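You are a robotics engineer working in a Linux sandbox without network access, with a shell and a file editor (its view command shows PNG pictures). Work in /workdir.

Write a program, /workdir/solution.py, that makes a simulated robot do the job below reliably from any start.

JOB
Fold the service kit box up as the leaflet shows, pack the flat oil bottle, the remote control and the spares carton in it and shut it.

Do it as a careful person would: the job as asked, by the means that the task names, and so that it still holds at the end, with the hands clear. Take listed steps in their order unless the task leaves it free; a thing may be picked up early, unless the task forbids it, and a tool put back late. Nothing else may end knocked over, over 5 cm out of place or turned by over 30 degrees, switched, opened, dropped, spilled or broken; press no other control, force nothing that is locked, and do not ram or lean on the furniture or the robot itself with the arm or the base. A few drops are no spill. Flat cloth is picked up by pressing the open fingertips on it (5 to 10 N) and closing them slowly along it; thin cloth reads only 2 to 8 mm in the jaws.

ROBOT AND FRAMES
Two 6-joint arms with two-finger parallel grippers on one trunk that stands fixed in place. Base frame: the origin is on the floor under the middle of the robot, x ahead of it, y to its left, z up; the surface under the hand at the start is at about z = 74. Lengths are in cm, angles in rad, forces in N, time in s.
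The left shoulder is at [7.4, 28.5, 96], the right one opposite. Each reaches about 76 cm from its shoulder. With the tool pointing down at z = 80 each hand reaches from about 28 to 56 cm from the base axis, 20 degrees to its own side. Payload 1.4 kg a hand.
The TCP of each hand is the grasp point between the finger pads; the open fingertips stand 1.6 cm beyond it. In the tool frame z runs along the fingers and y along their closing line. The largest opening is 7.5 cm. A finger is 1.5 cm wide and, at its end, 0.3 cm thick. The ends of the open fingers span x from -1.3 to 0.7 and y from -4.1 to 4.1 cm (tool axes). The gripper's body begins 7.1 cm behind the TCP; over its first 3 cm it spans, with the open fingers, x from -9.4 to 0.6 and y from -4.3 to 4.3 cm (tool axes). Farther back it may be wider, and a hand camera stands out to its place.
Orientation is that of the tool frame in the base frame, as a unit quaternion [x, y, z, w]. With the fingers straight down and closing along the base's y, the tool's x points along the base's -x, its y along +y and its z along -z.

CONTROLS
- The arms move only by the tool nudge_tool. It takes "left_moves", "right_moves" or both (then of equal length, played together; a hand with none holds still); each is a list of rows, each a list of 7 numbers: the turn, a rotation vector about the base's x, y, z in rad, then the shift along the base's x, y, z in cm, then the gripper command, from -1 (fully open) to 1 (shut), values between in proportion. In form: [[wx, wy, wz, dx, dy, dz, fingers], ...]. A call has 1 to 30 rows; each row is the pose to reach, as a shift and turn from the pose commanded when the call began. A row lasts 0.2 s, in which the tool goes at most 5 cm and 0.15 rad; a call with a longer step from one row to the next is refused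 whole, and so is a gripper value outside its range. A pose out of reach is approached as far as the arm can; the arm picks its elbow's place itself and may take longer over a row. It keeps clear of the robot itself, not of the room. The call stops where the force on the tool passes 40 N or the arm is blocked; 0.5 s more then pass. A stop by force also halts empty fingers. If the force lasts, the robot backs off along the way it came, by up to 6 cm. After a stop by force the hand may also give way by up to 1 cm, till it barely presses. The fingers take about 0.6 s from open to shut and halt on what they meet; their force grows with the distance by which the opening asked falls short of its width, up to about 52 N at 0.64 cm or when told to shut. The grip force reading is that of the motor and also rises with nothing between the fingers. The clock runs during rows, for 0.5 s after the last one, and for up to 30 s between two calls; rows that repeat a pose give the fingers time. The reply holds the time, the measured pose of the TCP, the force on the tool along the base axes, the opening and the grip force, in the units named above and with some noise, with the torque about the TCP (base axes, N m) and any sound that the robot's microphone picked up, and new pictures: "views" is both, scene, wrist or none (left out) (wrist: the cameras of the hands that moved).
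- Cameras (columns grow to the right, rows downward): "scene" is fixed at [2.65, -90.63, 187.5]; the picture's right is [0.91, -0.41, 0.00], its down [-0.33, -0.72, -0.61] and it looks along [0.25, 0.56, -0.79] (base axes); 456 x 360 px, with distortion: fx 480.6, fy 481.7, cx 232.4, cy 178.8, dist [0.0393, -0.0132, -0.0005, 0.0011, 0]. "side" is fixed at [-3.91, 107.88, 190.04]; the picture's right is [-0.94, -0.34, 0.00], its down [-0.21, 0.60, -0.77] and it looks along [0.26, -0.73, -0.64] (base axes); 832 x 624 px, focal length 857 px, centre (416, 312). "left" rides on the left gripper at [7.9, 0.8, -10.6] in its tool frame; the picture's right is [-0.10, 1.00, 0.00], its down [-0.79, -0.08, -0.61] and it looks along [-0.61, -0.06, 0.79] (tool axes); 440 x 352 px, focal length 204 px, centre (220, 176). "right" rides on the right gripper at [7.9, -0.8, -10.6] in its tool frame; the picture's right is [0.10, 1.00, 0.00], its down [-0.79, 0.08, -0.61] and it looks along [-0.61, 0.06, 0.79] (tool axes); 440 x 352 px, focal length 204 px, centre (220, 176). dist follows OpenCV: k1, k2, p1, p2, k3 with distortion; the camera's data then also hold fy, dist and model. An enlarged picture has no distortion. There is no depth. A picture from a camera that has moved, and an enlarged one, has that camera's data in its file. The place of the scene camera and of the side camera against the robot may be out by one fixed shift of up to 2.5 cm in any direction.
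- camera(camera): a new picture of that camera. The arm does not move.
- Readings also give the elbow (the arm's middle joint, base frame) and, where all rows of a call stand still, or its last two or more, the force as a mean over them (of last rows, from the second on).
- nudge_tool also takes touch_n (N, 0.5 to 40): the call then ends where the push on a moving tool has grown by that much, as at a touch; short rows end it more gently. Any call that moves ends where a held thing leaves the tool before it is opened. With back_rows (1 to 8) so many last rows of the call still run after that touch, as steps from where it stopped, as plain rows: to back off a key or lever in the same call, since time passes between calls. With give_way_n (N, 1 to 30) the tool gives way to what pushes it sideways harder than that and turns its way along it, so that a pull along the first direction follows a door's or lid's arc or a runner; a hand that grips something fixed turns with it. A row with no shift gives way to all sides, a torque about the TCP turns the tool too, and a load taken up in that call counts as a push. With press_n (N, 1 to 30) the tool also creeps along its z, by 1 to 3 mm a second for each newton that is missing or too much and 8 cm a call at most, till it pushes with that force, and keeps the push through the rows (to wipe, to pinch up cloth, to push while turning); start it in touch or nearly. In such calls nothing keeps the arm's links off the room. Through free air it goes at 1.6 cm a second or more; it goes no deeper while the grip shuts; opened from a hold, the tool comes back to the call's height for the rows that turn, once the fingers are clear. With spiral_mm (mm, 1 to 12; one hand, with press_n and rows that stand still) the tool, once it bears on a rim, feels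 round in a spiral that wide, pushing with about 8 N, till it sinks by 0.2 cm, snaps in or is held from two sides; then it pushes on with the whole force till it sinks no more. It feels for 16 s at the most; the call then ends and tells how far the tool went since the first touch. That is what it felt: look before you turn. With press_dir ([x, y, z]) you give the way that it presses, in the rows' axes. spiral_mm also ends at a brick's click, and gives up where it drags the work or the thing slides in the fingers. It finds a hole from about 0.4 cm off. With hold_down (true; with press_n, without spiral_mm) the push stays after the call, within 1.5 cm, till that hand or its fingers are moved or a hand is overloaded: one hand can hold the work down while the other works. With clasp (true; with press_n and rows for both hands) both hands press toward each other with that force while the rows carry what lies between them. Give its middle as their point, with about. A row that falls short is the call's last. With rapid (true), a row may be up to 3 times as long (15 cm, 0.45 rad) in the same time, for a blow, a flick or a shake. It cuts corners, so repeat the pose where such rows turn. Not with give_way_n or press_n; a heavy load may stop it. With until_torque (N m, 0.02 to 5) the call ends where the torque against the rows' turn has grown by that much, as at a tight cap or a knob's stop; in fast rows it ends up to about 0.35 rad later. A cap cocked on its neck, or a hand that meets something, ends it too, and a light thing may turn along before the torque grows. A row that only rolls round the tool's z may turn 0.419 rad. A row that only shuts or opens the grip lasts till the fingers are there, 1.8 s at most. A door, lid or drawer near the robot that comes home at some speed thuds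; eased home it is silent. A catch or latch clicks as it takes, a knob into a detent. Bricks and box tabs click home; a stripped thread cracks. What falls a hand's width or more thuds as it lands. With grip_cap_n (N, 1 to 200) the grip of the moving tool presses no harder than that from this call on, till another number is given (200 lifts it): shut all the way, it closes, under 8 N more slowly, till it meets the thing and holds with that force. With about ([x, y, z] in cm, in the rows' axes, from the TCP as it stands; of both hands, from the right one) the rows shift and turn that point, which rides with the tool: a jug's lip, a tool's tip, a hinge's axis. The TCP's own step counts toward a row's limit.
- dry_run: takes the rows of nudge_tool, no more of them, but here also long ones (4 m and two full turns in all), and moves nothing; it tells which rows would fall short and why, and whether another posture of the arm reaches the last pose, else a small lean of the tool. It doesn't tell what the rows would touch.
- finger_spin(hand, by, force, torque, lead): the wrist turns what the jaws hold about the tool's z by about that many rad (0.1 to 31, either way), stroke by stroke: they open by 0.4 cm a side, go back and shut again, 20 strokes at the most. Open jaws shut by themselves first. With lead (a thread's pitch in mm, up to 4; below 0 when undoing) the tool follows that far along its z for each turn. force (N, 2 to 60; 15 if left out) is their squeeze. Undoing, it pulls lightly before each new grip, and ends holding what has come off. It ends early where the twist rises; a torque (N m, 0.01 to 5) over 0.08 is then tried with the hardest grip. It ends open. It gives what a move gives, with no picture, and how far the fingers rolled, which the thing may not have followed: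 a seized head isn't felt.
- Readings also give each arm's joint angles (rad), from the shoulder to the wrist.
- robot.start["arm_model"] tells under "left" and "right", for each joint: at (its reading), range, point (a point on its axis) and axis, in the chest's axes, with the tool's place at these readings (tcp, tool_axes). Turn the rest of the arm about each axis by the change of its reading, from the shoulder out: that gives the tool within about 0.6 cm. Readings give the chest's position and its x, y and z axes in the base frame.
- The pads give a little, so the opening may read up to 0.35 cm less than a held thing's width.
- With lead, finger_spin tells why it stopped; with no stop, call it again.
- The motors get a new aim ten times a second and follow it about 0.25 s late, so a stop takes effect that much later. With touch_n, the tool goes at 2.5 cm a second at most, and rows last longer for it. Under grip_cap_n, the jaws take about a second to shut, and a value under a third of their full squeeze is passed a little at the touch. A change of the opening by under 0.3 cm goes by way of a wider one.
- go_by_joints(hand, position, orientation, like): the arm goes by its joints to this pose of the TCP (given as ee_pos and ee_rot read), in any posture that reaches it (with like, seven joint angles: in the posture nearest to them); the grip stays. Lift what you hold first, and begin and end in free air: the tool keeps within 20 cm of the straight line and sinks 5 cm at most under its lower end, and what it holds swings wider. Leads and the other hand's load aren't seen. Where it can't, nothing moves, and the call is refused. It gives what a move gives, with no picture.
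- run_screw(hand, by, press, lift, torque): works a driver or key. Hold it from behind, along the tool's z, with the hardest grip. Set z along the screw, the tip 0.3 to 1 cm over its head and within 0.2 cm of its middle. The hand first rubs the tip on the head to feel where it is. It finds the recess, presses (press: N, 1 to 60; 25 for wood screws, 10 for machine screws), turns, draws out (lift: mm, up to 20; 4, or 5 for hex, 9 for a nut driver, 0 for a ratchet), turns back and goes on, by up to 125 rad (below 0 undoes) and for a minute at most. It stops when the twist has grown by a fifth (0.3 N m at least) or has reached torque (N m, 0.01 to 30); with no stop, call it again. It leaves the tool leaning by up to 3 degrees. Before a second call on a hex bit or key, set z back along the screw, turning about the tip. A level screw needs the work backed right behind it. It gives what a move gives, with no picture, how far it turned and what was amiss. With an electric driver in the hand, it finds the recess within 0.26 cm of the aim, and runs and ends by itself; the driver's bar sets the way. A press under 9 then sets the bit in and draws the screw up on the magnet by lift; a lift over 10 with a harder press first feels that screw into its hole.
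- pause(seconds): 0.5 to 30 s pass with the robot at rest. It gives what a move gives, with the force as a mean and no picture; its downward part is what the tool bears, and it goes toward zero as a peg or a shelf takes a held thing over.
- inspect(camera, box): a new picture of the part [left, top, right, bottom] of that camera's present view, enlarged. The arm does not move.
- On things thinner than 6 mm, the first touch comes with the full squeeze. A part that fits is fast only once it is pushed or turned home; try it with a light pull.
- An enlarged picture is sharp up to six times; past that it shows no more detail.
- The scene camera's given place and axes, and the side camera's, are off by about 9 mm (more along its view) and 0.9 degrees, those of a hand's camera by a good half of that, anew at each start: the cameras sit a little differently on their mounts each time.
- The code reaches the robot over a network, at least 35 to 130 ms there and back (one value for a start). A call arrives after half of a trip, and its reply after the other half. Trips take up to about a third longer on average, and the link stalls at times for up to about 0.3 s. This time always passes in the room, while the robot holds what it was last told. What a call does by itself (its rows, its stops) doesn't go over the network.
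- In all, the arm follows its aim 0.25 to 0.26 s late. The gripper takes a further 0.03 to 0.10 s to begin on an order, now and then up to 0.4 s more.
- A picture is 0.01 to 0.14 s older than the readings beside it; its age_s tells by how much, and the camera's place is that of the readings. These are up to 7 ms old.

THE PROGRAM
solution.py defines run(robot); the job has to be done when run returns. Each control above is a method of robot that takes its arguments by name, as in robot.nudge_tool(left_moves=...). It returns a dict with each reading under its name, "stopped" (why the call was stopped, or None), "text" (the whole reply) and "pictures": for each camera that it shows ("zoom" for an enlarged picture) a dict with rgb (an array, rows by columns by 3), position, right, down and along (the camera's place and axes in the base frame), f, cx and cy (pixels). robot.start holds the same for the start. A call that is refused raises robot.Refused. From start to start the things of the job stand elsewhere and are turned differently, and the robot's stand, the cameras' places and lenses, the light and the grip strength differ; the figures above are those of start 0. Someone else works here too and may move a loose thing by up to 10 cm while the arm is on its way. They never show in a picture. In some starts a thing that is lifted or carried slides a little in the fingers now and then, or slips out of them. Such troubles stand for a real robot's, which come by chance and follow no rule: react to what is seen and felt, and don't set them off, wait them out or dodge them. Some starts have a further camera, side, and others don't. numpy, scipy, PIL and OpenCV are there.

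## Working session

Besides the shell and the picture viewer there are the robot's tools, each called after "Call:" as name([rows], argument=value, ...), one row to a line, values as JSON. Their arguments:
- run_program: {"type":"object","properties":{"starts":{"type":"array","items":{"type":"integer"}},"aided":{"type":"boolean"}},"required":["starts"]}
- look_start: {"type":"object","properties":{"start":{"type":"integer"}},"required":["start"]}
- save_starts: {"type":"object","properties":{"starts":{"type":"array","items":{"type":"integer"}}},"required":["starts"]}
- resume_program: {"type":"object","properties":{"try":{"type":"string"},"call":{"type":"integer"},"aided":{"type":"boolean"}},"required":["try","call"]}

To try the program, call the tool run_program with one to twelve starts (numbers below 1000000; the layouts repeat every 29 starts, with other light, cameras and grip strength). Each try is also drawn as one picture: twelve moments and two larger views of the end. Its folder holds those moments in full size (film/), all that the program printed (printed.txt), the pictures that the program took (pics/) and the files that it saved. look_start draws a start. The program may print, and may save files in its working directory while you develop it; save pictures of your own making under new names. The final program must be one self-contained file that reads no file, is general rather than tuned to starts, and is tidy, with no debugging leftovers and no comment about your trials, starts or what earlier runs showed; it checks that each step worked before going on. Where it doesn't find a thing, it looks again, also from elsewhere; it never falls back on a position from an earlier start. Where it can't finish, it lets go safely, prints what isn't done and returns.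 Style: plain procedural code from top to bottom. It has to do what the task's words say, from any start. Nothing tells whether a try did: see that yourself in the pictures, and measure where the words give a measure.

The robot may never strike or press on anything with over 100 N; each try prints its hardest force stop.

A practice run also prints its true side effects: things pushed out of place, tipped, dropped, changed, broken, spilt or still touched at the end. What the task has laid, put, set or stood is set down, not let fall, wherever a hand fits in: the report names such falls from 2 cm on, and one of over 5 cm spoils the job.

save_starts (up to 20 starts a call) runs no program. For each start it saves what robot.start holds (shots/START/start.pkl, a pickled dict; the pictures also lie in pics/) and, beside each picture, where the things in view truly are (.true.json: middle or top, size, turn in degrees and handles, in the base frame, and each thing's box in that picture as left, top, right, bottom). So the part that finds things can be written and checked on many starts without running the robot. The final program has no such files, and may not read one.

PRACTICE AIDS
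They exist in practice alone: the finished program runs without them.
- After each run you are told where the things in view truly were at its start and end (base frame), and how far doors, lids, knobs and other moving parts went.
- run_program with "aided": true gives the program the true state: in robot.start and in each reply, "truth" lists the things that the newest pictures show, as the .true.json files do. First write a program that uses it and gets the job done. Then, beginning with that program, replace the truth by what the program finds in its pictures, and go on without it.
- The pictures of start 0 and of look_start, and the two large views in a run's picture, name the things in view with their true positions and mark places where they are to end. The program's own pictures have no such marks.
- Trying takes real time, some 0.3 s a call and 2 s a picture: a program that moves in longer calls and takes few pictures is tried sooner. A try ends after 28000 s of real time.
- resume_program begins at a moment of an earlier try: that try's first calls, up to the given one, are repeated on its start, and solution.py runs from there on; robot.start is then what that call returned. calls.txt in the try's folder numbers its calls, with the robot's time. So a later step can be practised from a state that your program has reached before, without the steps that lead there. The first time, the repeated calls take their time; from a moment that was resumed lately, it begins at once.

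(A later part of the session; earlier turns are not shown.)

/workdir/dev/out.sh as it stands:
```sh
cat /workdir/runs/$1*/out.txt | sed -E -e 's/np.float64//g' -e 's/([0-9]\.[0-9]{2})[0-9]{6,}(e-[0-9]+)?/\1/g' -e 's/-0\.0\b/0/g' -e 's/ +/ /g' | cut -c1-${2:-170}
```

```bash
cd /workdir; sh dev/out.sh 057
```

```text
[420] SEEN t=895 [39.53 -6.06 0.03] front=90 top=80 inner=99 side+=90 ear+=90 rear+=91 wing+=11 side-=90 ear-=90 rear-=88 wing-=92
[426] {'oil bottle': array([ 43.55, -39.10, 1.77]), 'remote control': array([ 31.17, -34.29, -1.85]), 'spares carton': array([29.070809 , 28.57, 2.86])}
[426] push wing+ left (25, -0.2, -0.3, -1) hold (-1.0, 14.5, 0.16, 0.19)
[430] R -1.0,14.5,0.3 miss 0.1,0.4,0.5 tilt 10,11 w 0.0 41N f 0,0,-17 F -1,-1,20 top=80 inner=99 side+=90 rear+=91 wing+=11 side-=90 rear-=88 wing-=91 box [38.8, -6.8, 74
[436] L 14.7,25.0,0 miss -0.3,0.1,-0.2 tilt -12,-17 w 6.48 0N f 0,0,-3 F -2,1,4 
[437] L 13.7,25.0,0 miss -0.9,-0.1,-0.2 tilt -14,-18 w 6.52 2N f -5,-0,0 F 5,0,-0 wing+=12
[438] L 12.2,25.0,1.6 miss 0.0,-0.1,-0.2 tilt -12,-18 w 6.56 4N f -9,-0,0 F 9,1,-0 wing+=36
[439] L 11.4,25.0,2.3 miss -0.1,0,0 tilt -12,-18 w 6.56 3N f -7,-0,-0 F 9,1,-0 wing+=52 box [38.9, -6.8, 74.2] 1.0 t0
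[440] L 10.5,25.0,2.5 miss 0.2,0,0.2 tilt -11,-18 w 6.54 2N f -6,0,-0 F 6,0,1 wing+=65
[441] L 9.4,25.0,2.5 miss 0.2,0,0.1 tilt -11,-18 w 6.54 2N f -5,-0,-0 F 7,1,1 wing+=81
[442] L 8.5,25.0,2.6 miss -0.9,-0.1,-0.2 tilt -14,-18 w 6.52 2N f -6,-0,-2 F 5,-0,2 wing+=121
[443] L 7.9,25.0,2.4 miss -0.8,-0.1,-0.4 tilt -13,-18 w 6.52 2N f -5,0,-3 F 6,-0,1 wing+=135
[444] L 7.4,25.0,2.2 miss -0.5,0,-0.4 tilt -13,-18 w 6.52 1N f -4,0,-3 F 6,-1,1 wing+=139
[445] L 7.0,25.0,1.9 miss -0.2,0.1,-0.2 tilt -12,-18 w 6.52 1N f -3,1,-3 F 4,-1,2 wing+=141
[446] L 6.7,25.0,1.6 miss -0.1,0.0,-0.1 tilt -12,-18 w 6.5 1N f -2,1,-3 F 3,-2,3 wing+=145
[447] L 6.5,25.0,1.3 miss 0,0.1,0 tilt -12,-18 w 6.5 1N f -2,1,-4 F 3,0,4 wing+=152
[448] L 6.5,25.0,1.3 miss -0.1,0.1,0 tilt -12,-18 w 6.5 1N f -2,1,-4 F 2,-1,2 
[449] R -1.0,14.5,0.3 miss 0.2,0.5,0.6 tilt 10,11 w 0.0 41N f 0,0,-17 F -1,-1,21 
[450] L 11.1,25.0,8.5 miss 0.1,-0.1,-0.2 tilt -12,-18 w 6.5 0N f 0,0,0 F -1,-0,-0 wing+=91
[455] SEEN t=979 [39.63 -6.06 0.03] front=90 top=80 inner=99 side+=90 ear+=90 rear+=91 wing+=91 side-=90 ear-=90 rear-=88 wing-=91
[455] break flap left (0, 0, 1) 21
[459] L 0,26.7,0.2 miss 0.2,0.1,-0.4 tilt 0,-1 w 7.34 0N f -0,-1,-21 F 1,-1,23 front=90
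[460] L 0.0,26.5,0.2 miss 0,0.4,-0.5 tilt -0,-1 w 6.56 14N f -0,-1,-21 F -0,2,20 box [38.9, -6.5, 74.2] 1.0 t0
[461] L 0.0,25.5,0.3 miss 0.1,0.1,-0.4 tilt -0,5 w 6.52 11N f -0,-1,-21 F -1,3,20 flap=12
[462] L 0.0,25.5,0.3 miss 0.1,0.1,-0.4 tilt -0,13 w 6.38 11N f -0,-1,-21 F -0,2,18 flap=25
[463] L 0.0,25.5,0.3 miss 0.0,0.4,-0.5 tilt -1,22 w 5.52 7N f -0,-1,-21 F 0,3,18 flap=36 box [38.9, -6.6, 74.2] 1.0 t0
[466] L 0.0,25.5,7.3 miss 0.2,0.2,0.0 tilt 0,10 w 7.48 0N f 0,0,0 F 0,-1,-1 flap=16
[469] SEEN t=1013 [39.62 -5.86 0.04] front=90 top=80 inner=99 flap=16 side+=90 ear+=90 rear+=91 wing+=91 side-=90 ear-=90 rear-=88 wing-=91
[469] push flap left (4, -0.2, 0.15, 1) hold (-5.0, 19.0, 0.13, 0.21)
[472] R -5.0,19.0,0.3 miss -0.1,0.3,0.5 tilt 10,12 w 0.0 41N f 0,0,-19 F -1,-3,24 
[478] L 4.0,33.1,0.0 miss 0.1,0,-0.3 tilt -9,-12 w 6.48 0N f 0,0,-3 F 0,-0,5 
[479] L 4.0,32.1,-0.1 miss -0.1,-0.1,-0.1 tilt -9,-12 w 6.54 2N f 0,-5,0 F -3,6,1 flap=17
[480] L 4.0,31.3,1.4 miss 0.0,-2.1,0.7 tilt -9,-15 w 6.52 3N f 0,-9,1 F -0,6,1 flap=74 box [38.8, -6.7, 74.2] 1.0 t0
[481] L 4.0,30.7,1.9 miss 0.0,-1.7,0.3 tilt -9,-15 w 6.54 2N f -0,-8,1 F -0,5,-1 flap=80
[482] L 4.0,29.8,2.2 miss 0.1,-1.1,0.1 tilt -9,-14 w 6.52 2N f 0,-6,-0 F 2,6,-0 flap=84
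[483] L 4.0,28.7,2.4 miss 0.1,-0.1,0 tilt -8,-12 w 6.52 2N f 0,-4,-1 F -1,4,-0 
[484] L 4.0,28.2,2.4 miss 0.1,-0.3,0.0 tilt -9,-12 w 6.54 3N f -0,-5,-1 F -3,6,-2 flap=99
[485] L 4.0,28.2,2.4 miss 0.2,-0.4,0.0 tilt -9,-12 w 6.52 2N f -0,-5,-1 F -1,4,0 flap=100
[486] L 4.0,32.2,7.4 miss 0.1,0.3,-0.1 tilt -9,-11 w 6.5 0N f 0,0,0 F -1,-1,-1 flap=52
[491] SEEN t=1059 [39.53 -5.96 0.03] front=90 top=80 inner=99 flap=52 side+=90 ear+=90 rear+=91 wing+=91 side-=90 ear-=90 rear-=88 wing-=91
[491] raise left (0, -0.3, 1, -30, 60) hold (0.0, 0.0, 0.2, 0.14)
[496] L 0.0,29.5,1.7 miss 0.2,-0.1,0.1 tilt 19,-30 w 3.98 0N f 0,0,0 F -2,1,0 box [38.8, -6.7, 74.1] 1.0 t0
[497] L 0.0,29.0,1.1 miss 0.1,0.0,-0.1 tilt 20,-30 w 0.28 11N f 0,0,0 F 0,0,1 lid=1 flap=57
[498] L 0.0,17.8,18.6 miss 0.3,-0.4,-0.2 tilt 19,20 w 0.24 26N f 0,-1,1 F -1,2,-2 back=53 lid=12 flap=44 box [38.8, -6.6, 74.1] 1.0 t0
[500] L 0,25.7,11.4 miss 0.1,-0.2,0.1 tilt 17,-9 w 0.24 25N f 0,0,0 F 1,-0,-0 back=31 lid=2 flap=47
[502] L -1.5,26.4,19.1 miss 0.2,0.1,0.1 tilt 18,-9 w 4.04 0N f 0,0,0 F -0,-0,-1 back=23 lid=-0
[506] SEEN t=1108 [39.52 -5.86 0.03] front=90 top=80 inner=99 back=23 flap=47 side+=90 ear+=90 rear+=91 wing+=91 side-=90 ear-=90 rear-=88 wing-=91
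[506] carry oil bottle right (1, -1, 0, 0)
[508] item oil bottle [0. 0. 0.] z 75.0 tilt 0
[509] item oil bottle [0. 0. 0.] z 75.0 tilt 0
[512] R 3.1,-33.3,0.5 miss 0,0,0.0 tilt 0,-0 w 6.4 0N f 0,0,0 F 1,-1,1 
[513] R 3.1,-33.3,0.5 miss 0,0,-0.1 tilt 0,-0 w 3.76 23N f 0,0,0 F -0,0,1 
[515] R -5.9,0,4.2 miss 0,0.2,0 tilt -1,0 w 3.76 23N f 0,0,0 F 0,-0,-0 
[519] R -5.9,0,0.8 miss 0.0,0.0,0.1 tilt 0,0 w 3.76 24N f 0,0,-3 F -2,-2,5 
[521] R -5.9,0,9.8 miss 0.0,-0.2,-0.1 tilt 0,-0 w 4.82 0N f 0,0,0 F 0,1,-1 
[521] item oil bottle [-0.3 -0.24 -3.14] z 75.3 tilt 0
[524] SEEN t=1141 [39.52 -5.86 0.03] front=90 top=80 inner=99 back=23 flap=47 side+=90 ear+=90 rear+=91 wing+=91 side-=90 ear-=90 rear-=88 wing-=91
[524] carry remote control right (-1, -1, 0, 0)
[526] item remote control [0. 0. 0.] z 74.8 tilt 0
[527] item remote control [0. 0. 0.] z 74.8 tilt 0
[531] R -9.1,-28.2,0.5 miss -0.1,0,0.0 tilt -0,0 w 6.16 0N f 0,0,0 F 1,1,1 
[532] R -9.1,-28.2,0.5 miss -0.2,0,-0.1 tilt -0,0 w 3.54 21N f 0,0,0 F 0,0,1 
[534] R 5.9,0.0,4.2 miss 0.2,-0.2,0.3 tilt -1,1 w 3.54 22N f 0,0,0 F 1,-0,0 
[538] R 5.9,0.0,0.8 miss 0.0,0.0,0.3 tilt 0,-0 w 3.54 22N f 0,0,-3 F 1,-0,6 
[540] R 5.9,0.0,9.8 miss 0.1,-0.1,0 tilt 0,-0 w 4.6 0N f 0,0,0 F 0,-1,-1 
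[540] item remote control [-0.1 0.13 0.01] z 75.1 tilt 0
[543] SEEN t=1177 [39.52 -5.86 0.03] front=90 top=80 inner=99 back=23 flap=47 side+=90 ear+=90 rear+=91 wing+=91 side-=90 ear-=90 rear-=88 wing-=91
[543] carry spares carton left (1, 1, 0, 0)
[545] item spares carton [-0.2 0.1 -0.02] z 75.0 tilt 0
[546] item spares carton [0. 0. 0.] z 75.0 tilt 0
[548] L -9.7,34.8,0.5 miss 0.0,0,-0.1 tilt -0,-0 w 7.0 0N f 0,0,0 F 0,0,-0 
[549] L -9.7,34.8,0.5 miss -0.1,0.0,-0.2 tilt -1,0 w 4.36 22N f 0,0,0 F 0,-0,2 
[552] L 0.0,3.0,4.2 miss 0.3,-0.1,-0.2 tilt -0,-0 w 4.36 22N f 0,0,0 F 1,-1,-0 
[556] L 0.0,3.0,0.8 miss -0.1,-0.1,0.1 tilt 0,-0 w 4.36 22N f 0,0,-3 F -1,0,4 
[558] L 0.0,3.0,9.8 miss 0,0,0.0 tilt 0,-0 w 5.4 0N f 0,0,0 F -1,-0,-0 
[558] item spares carton [0.03 0.2 0.01] z 75.3 tilt 0
[561] SEEN t=1217 [39.52 -5.86 0.03] front=90 top=80 inner=99 back=23 flap=47 side+=90 ear+=90 rear+=91 wing+=91 side-=90 ear-=90 rear-=88 wing-=91
[561] lower left (0.25, -0.9, -0.25) hold (-6.0, -7.95, -0.2, 0.44)
[564] R -6.0,-8.0,5.1 miss -0.2,0.0,0.0 tilt -11,25 w 0.0 43N f 0,0,-12 F -1,-1,16 
[567] L 0,13.3,17.2 miss 0.1,-0.5,0.5 tilt 1,-21 w 0.0 46N f 0,-2,1 F -3,2,-2 back=70 lid=9 flap=52 box [38.8, -6.7, 74.2] 0.0 t0
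[568] L 0.0,2.5,16.2 miss 0,-0.3,0.4 tilt 0,-21 w 0.0 45N f -0,-2,-1 F -2,3,-0 back=90 lid=27 rear-=90 box [38.8, -6.7, 74.1] 0.0 t0
[569] L 0.0,-0.8,11.5 miss 0,-0.4,0.7 tilt 1,-21 w 0.0 46N f -0,-1,-2 F 1,-0,2 lid=52
[571] tuck (0.45, 0.6, 0.75) (0.16, 0.16, 0.19) [-0.01 0.75 -0.66]
[572] R 0,-9.2,16.5 miss -0.4,0.2,-0.3 tilt 2,48 w 0.0 43N f 0,0,0 F 2,-0,-0 lid=53
[573] R 0.0,-7.1,12.4 miss -0.4,0.2,-0.7 tilt 2,48 w 0.0 43N f 0,2,-3 F -0,-0,3 back=89 lid=59 flap=66 box [38.8, -6.6, 74.1] 0.0 t0
[574] post (0.05, -0.9, -0.25) (0.34, 0.34) [-0.12 -0.22 -0.97]
[575] L 0.0,11.3,8.1 miss -0.1,0.0,0.5 tilt -7,-13 w 0.0 45N f 0,0,0 F -0,-0,1 
[580] L 0.0,8.8,0.1 miss -0.2,0,-0.3 tilt -7,-12 w 0.0 45N f 0,-4,-20 F 1,3,21 
[581] R 0,-7.0,11.3 miss -0.4,0.3,-0.6 tilt 1,48 w 0.0 43N f -0,5,-4 F 0,-3,2 back=87 lid=63 flap=82 rear-=89
[582] R 0,-6.9,10.0 miss -0.4,0.4,-0.3 tilt 1,49 w 0.0 44N f 0,5,-2 F -0,-5,3 lid=65 flap=95
[583] R 0,-6.7,9.0 miss -0.4,0.6,0.1 tilt 1,50 w 0.0 43N f 0,6,-1 F 0,-5,3 lid=67 flap=108
[584] R 0.0,-6.6,7.9 miss -0.4,0.6,0.3 tilt 1,50 w 0.0 44N f 1,5,-0 F -1,-5,2 lid=71 flap=115
[585] R 0.0,-6.7,6.8 miss -0.4,0.7,0.4 tilt 1,50 w 0.0 43N f 1,4,0 F -1,-3,2 lid=72 flap=116
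[586] R 0,-6.8,5.8 miss -0.3,0.6,0.5 tilt 1,50 w 0.0 43N f 1,3,1 F 0,-2,2 lid=73 flap=111
[587] R 0.0,-7.0,5.0 miss -0.1,0.5,0.6 tilt 2,50 w 0.0 44N f 1,2,1 F -1,-3,0 lid=74 flap=109
[588] peek 
[589] R 0.0,-8.5,5.6 miss -0.3,0.3,-0.1 tilt 1,49 w 0.0 44N f 0,0,0 F -1,1,-1 back=67 lid=42 rear-=88 box [38.8, -8.2, 74.1] 0.0 t0
[590] peek 
[591] R 0.0,-9.0,11.0 miss -0.5,0.4,-0.2 tilt 1,49 w 0.0 44N f 0,0,0 F 0,1,-2 flap=64
[592] R 0.0,-4.5,7.5 miss -0.5,0.0,-0.3 tilt 1,48 w 0.0 43N f 0,0,0 F -0,-1,1 
[593] R 0.0,-4.5,6.5 miss -0.4,-0.4,-1.3 tilt 2,46 w 0.0 44N f 0,0,-3 F 0,-0,0 
[594] R 0.0,-4.5,5.7 miss -0.2,-0.3,-0.8 tilt 2,46 w 0.0 43N f 0,-0,-1 F -0,-0,1 
[595] R 0.0,-4.5,5.1 miss -0.2,0,-0.3 tilt 2,48 w 0.0 43N f 0,-1,1 F 0,1,0 
[596] R 0.0,-4.5,4.9 miss -0.3,-0.1,-0.3 tilt 2,48 w 0.0 43N f 0,-1,1 F -0,0,0 
[597] R 0.0,-4.5,4.9 miss -0.3,0,-0.3 tilt 2,48 w 0.0 44N f 1,-1,2 F -1,-0,1 back=66
[599] L 0,10.6,9.1 miss 0.0,0.1,-0.3 tilt -8,-13 w 0.0 45N f 0,0,0 F 1,1,-0 back=51
[600] R 0,-5.0,9.0 miss -0.2,0,-0.3 tilt 2,48 w 0.0 43N f 0,0,0 F 0,-0,-1 
[602] peek 
[605] SEEN t=1342 [39.55 -7.46 0.01] front=90 top=80 inner=99 back=51 lid=42 flap=64 side+=90 ear+=90 rear+=91 wing+=91 side-=90 ear-=90 rear-=88 wing-=91
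[605] END 1342.0
```

View /workdir/tmp/a.png

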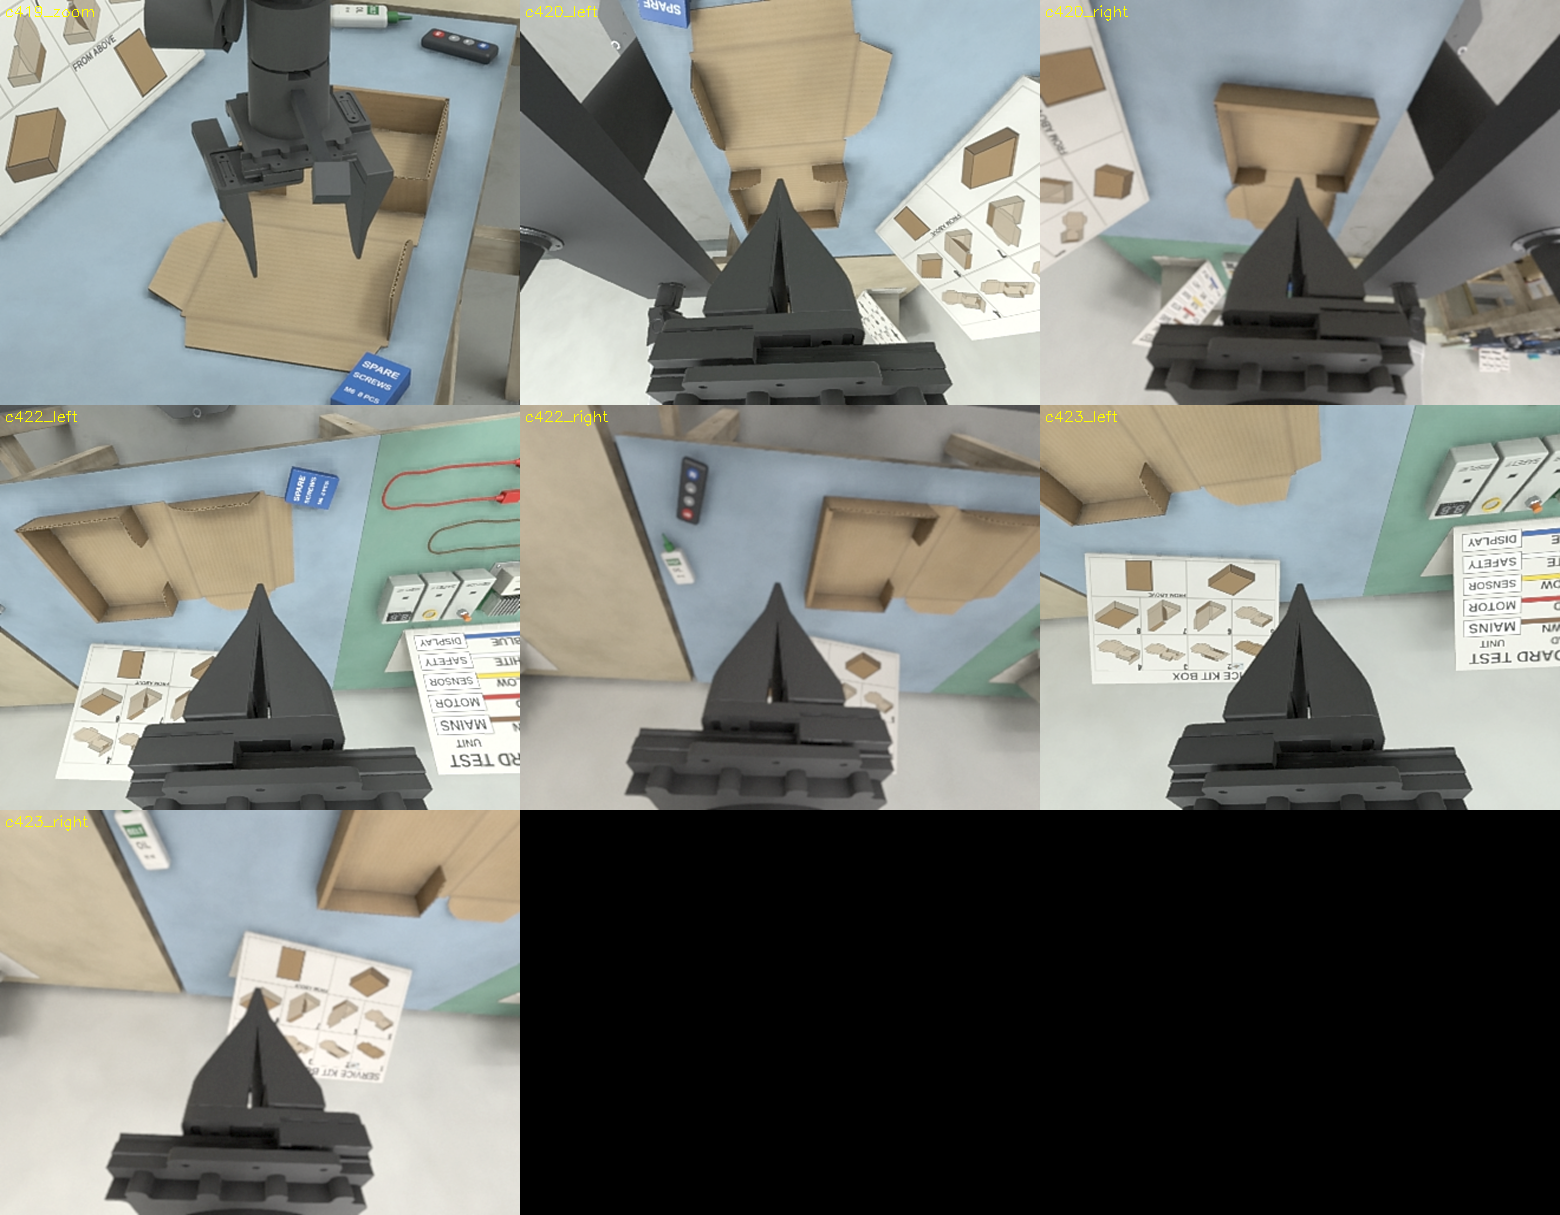

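```bash
cd /workdir/dev; wc -l *.py; cat p1_arm.py
```

```text
   108 base.py
    12 build.py
    59 cal1.py
    45 cal2.py
   127 d0.py
     2 e0.py
    14 e1.py
    19 fr1.py
    35 kin.py
    10 lay.py
    12 lg.py
    33 map1.py
    35 mock.py
    13 mont.py
    39 outl.py
   243 p1_arm.py
   247 p2_see.py
   395 p3_setup.py
   376 p4_fold.py
   289 p5_pack.py
    73 p6_job.py
    12 prof.py
    26 rect.py
    23 sc.py
    38 sc2.py
    19 sc3.py
    16 t_cal.py
    11 tips.py
    30 top.py
  2361 total
"""Fold the service kit box, pack it and shut it."""
import itertools

import cv2
import numpy as np
from scipy.ndimage import map_coordinates
from scipy.spatial.distance import cdist
from scipy.spatial.transform import Rotation

HANDS = ('left', 'right')
OTHER = {'left': 'right', 'right': 'left'}
X, Y, Z = np.eye(3)
DEG = np.pi / 180

# Everything the program has learnt so far in this run.
S = {}


class Trouble(Exception):
    """A step that could not be finished."""


# ---------------------------------------------------------------- geometry

def vec(*v):
    return np.array(v, float)


def unit(v):
    return np.asarray(v, float) / np.linalg.norm(v)


def turn(axis, angle=1.0):
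    """Rotation matrix of the rotation vector axis * angle."""
    return cv2.Rodrigues(np.asarray(axis, float) * angle)[0]


def rotvec(R):
    return Rotation.from_matrix(R).as_rotvec()


def cross(a, b):
    """Cross product of two vectors, or of two lists of them."""
    return a[..., [1, 2, 0]] * b[..., [2, 0, 1]] - a[..., [2, 0, 1]] * b[..., [1, 2, 0]]


def tool_axes(along, closing):
    """Tool orientation from the way the fingers point and their closing line."""
    z = unit(along)
    y = unit(closing - z * np.dot(closing, z))
    return np.column_stack([cross(y, z), y, z])


# ---------------------------------------------------------------- the arms

SHOULDER = {'left': vec(6, 30, 96), 'right': vec(6, -30, 96)}
UPPER, FORE, CRANK, WRIST = 26.4, 25.22, 0.2402, 7.4
HAND = vec(4.45, 0, 16.63)
LOW = vec(-2.58, -1.53, 0.04, -1.53, 0.04, -2.05)
HIGH = vec(2.58, 2.05, 3.05, 1.53, 3.10, 2.05)
FRICTION = vec(4, 13, 9, 6, 6, 6) / 1000     # rad by which a joint trails its command
BACKLASH = 0.0022                            # rad by which a link trails its motor
SAG = vec(0, 0.5, 2, 3, 2, 0) / 1000           # rad per N m between motor and link
STIFF = vec(80, 80, 80, 10, 10, 10)          # N m per rad
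TIP = 1.6
OPEN = 7.5


def chain(hand, q):
    """TCP, tool axes, and a point and the axis of each joint."""
    R1 = turn(Z, q[0])
    p2 = SHOULDER[hand] + 2 * R1[:, 0]
    lean = lambda a: R1[:, 0] * np.sin(a) + Z * np.cos(a)
    p3 = p2 + UPPER * lean(q[1])
    p4 = p3 + FORE * lean(q[1] + q[2] - CRANK)
    R4 = R1 @ turn(Y, q[1] + q[2] + q[3])
    p5 = p4 + WRIST * R4[:, 2]
    R = R4 @ turn(X, q[4] - np.pi / 2) @ turn(Z, q[5])
    return (p5 + R @ HAND, R, np.array([SHOULDER[hand], p2, p3, p4, p5, p5]),
            np.array([Z, R1[:, 1], R1[:, 1], R1[:, 1], R4[:, 0], R[:, 2]]))


def solve_arm(hand, p, R):
    """Joint angles for a tool pose, and the room left to the limits (below 0: out of reach)."""
    w = p - R @ HAND - SHOULDER[hand]
    q1 = np.arctan2(w[1], w[0])
    L = turn(Z, -q1) @ R
    pitch = np.arctan2(L[0, 2], L[2, 2]) % (2 * np.pi)
    M = turn(Y, -pitch) @ L
    r, z = np.hypot(w[0], w[1]) - 2 - WRIST * np.sin(pitch), w[2] - WRIST * np.cos(pitch)
    c = (r * r + z * z - UPPER ** 2 - FORE ** 2) / (2 * UPPER * FORE)
    bend = np.arccos(np.clip(c, -1, 1))
    q2 = np.arctan2(r, z) - np.arctan2(FORE * np.sin(bend), UPPER + FORE * np.cos(bend))
    q = vec(q1, q2, bend + CRANK, pitch - q2 - bend - CRANK,
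            np.arctan2(-M[1, 2], M[2, 2]) + np.pi / 2, np.arctan2(-M[0, 1], M[0, 0]))
    return q, min((q - LOW).min(), (HIGH - q).min(), 2 * (0.98 - c))


def read_joints(hand, reply):
    """The six joint readings, both arms in the right arm's senses of turn."""
    q = np.array(reply[hand + '_joint angles'], float)[[0, 1, 3, 4, 5, 6]]
    return q if hand == 'right' else q * vec(-1, 1, 1, 1, -1, -1) + vec(0, 0, 0, 0, np.pi, 0)


def torques(hand, q, goal):
    """Joint torques (N m) of a goal's force, which acts e cm from between the fingertips along their line."""
    p, R, at, axes = chain(hand, q)
    return (cross(p + R @ vec(0, goal['e'], TIP) - at, goal['f']) * axes).sum(1) / 100


def weight_torques(hand, q):
    p, R, at, axes = chain(hand, q)
    links = [(1, (at[1] + at[2]) / 2, 14.4), (2, (at[2] + at[3]) / 2, 9.6), (3, (at[3] + at[4]) / 2, 4.6),
             (4, at[4], 3.9), (5, at[4] + 6.5 * R[:, 2], 6.9)]
    return sum((cross(c - at, -n * Z) * axes).sum(1) * (np.arange(6) <= j) for j, c, n in links) / 100


def link_shift(hand, q, sense, goal):
    """How far the links stand from their motors' readings, apart from the fixed offsets."""
    return SAG * (weight_torques(hand, q) - torques(hand, q, goal)) - BACKLASH * sense


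def link_angles(hand):
    """Present joint readings with sag and backlash, but without the fixed offsets."""
    q = read_joints(hand, S['reply'])
    return q + link_shift(hand, q, S['sense'][hand], S['goal'][hand])


def hand_pose(hand):
    """Best knowledge of where the point between the fingertips is, and of the tool's axes."""
    p, R = chain(hand, link_angles(hand) + S['est'][hand][:6])[:2]
    return p + TIP * R[:, 2], R


def call(name, **args):
    reply = getattr(S['robot'], name)(**args)
    if 'left_joint angles' in reply:
        S['reply'] = reply
    return reply


def start_arms(robot):
    S.update(robot=robot, reply=robot.start, cmd={}, goal={}, sense={}, trim={}, want={})
    for hand in HANDS:
        S['sense'][hand], S['trim'][hand] = np.zeros(6), np.zeros(6)
        S['goal'][hand] = {'f': np.zeros(3), 'w': OPEN, 'e': 0.0}
        resume_from_readings(hand)


def resume_from_readings(hand):
    reply = S['reply']
    S['cmd'][hand] = vec(*reply[hand + '_ee_pos']), Rotation.from_quat(reply[hand + '_ee_rot']).as_matrix()
    S['want'][hand] = read_joints(hand, reply)
    S['trim'][hand] = np.zeros(6)
    S['goal'][hand]['f'] = np.zeros(3)
    S['goal'][hand]['p'], S['goal'][hand]['R'] = hand_pose(hand)


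def motor_angles(hand, goal, sense):
    """Joint readings at which the fingertips are truly at the goal."""
    q, room = solve_arm(hand, goal['p'] - TIP * goal['R'][:, 2], goal['R'])
    q = q - S['est'][hand][:6]
    return q - link_shift(hand, q, sense, goal), room


def blend(a, b, share):
    out = {k: a[k] + share * (b[k] - a[k]) for k in 'pfwe'}
    out['R'] = turn(rotvec(b['R'] @ a['R'].T), share) @ a['R']
    return out


def move(step=2.0, still=1, views=None, **args):
    """Lead one or both hands through goals: dicts of the fingertips' place p, the tool's axes R,
    the opening w and the force f to push with. What a goal leaves out stays as it was."""
    ways = {h: args.pop(h) for h in HANDS if h in args}
    ways = {h: w if isinstance(w, list) else [w] for h, w in ways.items()}
    goals = {h: [S['goal'][h]] for h in ways}
    for i in range(max(map(len, ways.values()))):
        legs = {h: (goals[h][-1], {**goals[h][-1], **(w[i] if i < len(w) else {})}) for h, w in ways.items()}
        n = max(max(np.linalg.norm(b['p'] - a['p']) / step, np.linalg.norm(rotvec(b['R'] @ a['R'].T)) / 0.11,
                    np.linalg.norm(b['f'] - a['f']) / 4, abs(b['w'] - a['w']) / 2.5) for a, b in legs.values())
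        n = max(1, int(np.ceil(n - 1e-6)))
        for h, (a, b) in legs.items():
            goals[h] += [blend(a, b, (k + 1) / n) for k in range(n)]
    rows = {h: [] for h in ways}
    for h in ways:
        sense, before = S['sense'][h], motor_angles(h, goals[h][0], 0)[0]
        for goal in goals[h][1:] + goals[h][-1:] * still:
            q, room = motor_angles(h, goal, 0)
            if room < -0.02:
                raise Trouble('the %s hand cannot reach %s' % (h, np.round(goal['p'], 1)))
            sense, before = np.clip(sense + (q - before) / 0.003, -1, 1), q
            q = q + BACKLASH * sense
            aim = q + FRICTION * sense + torques(h, q, goal) / STIFF + S['trim'][h]
            rows[h].append((goal, sense, q, chain(h, np.clip(aim, LOW + vec(0, 0, 0.3, 0, 0, 0), HIGH))[:2]))
    return play(rows, views, args)


def play(rows, views, args):
    """Send the rows in calls of 30, with rows put in where a step would be too long."""
    last = {h: S['cmd'][h] for h in rows}
    fine = {h: [] for h in rows}
    for row in zip(*rows.values()):
        row = dict(zip(rows, row))
        steps = {h: (r[3][0] - last[h][0], rotvec(r[3][1] @ last[h][1].T)) for h, r in row.items()}
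        n = 1 + int(max(max(np.linalg.norm(d) / 4.9, np.linalg.norm(w) / 0.147) for d, w in steps.values()))
        for h, (d, w) in steps.items():
            fine[h] += [row[h][:3] + ((last[h][0] + d * k / n, turn(w, k / n) @ last[h][1]),) for k in range(1, n + 1)]
            last[h] = row[h][3]
    total = len(next(iter(fine.values())))
    for first in range(0, total, 30):
        more = {'views': views} if views and first + 30 >= total else {}
        for h in fine:
            p0, R0 = S['cmd'][h]
            part = fine[h][first:first + 30]
            more[h + '_moves'] = [[*rotvec(R @ R0.T).tolist(), *(p - p0).tolist(),
                                   float(np.clip(1 - 2 * goal['w'] / OPEN, -1, 1))] for goal, _, _, (p, R) in part]
            S['goal'][h], S['sense'][h], S['want'][h], S['cmd'][h] = part[-1]
        reply = call('nudge_tool', **args, **more)
        if reply['stopped']:
            for h in fine:
                resume_from_readings(h)
            break
    return reply


def miss(hand):
    """From the goal to where the fingertips are."""
    return hand_pose(hand)[0] - S['goal'][hand]['p']


def settle(*hands, within=0.12, views=None):
    """In free air: correct the command until the fingertips are at their goal."""
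    for _ in range(3):
        off = [h for h in hands if np.linalg.norm(miss(h)) > within]
        if not off:
            break
        for h in off:
            short = S['want'][h] - read_joints(h, S['reply'])
            sense = np.where(np.abs(short) > 0.002, np.sign(short), S['sense'][h])
            S['trim'][h] = np.clip(S['trim'][h] + 0.7 * short * (sense * S['sense'][h] > 0.5), -0.03, 0.03)
            S['sense'][h] = sense
        move(**{h: {} for h in off})
```

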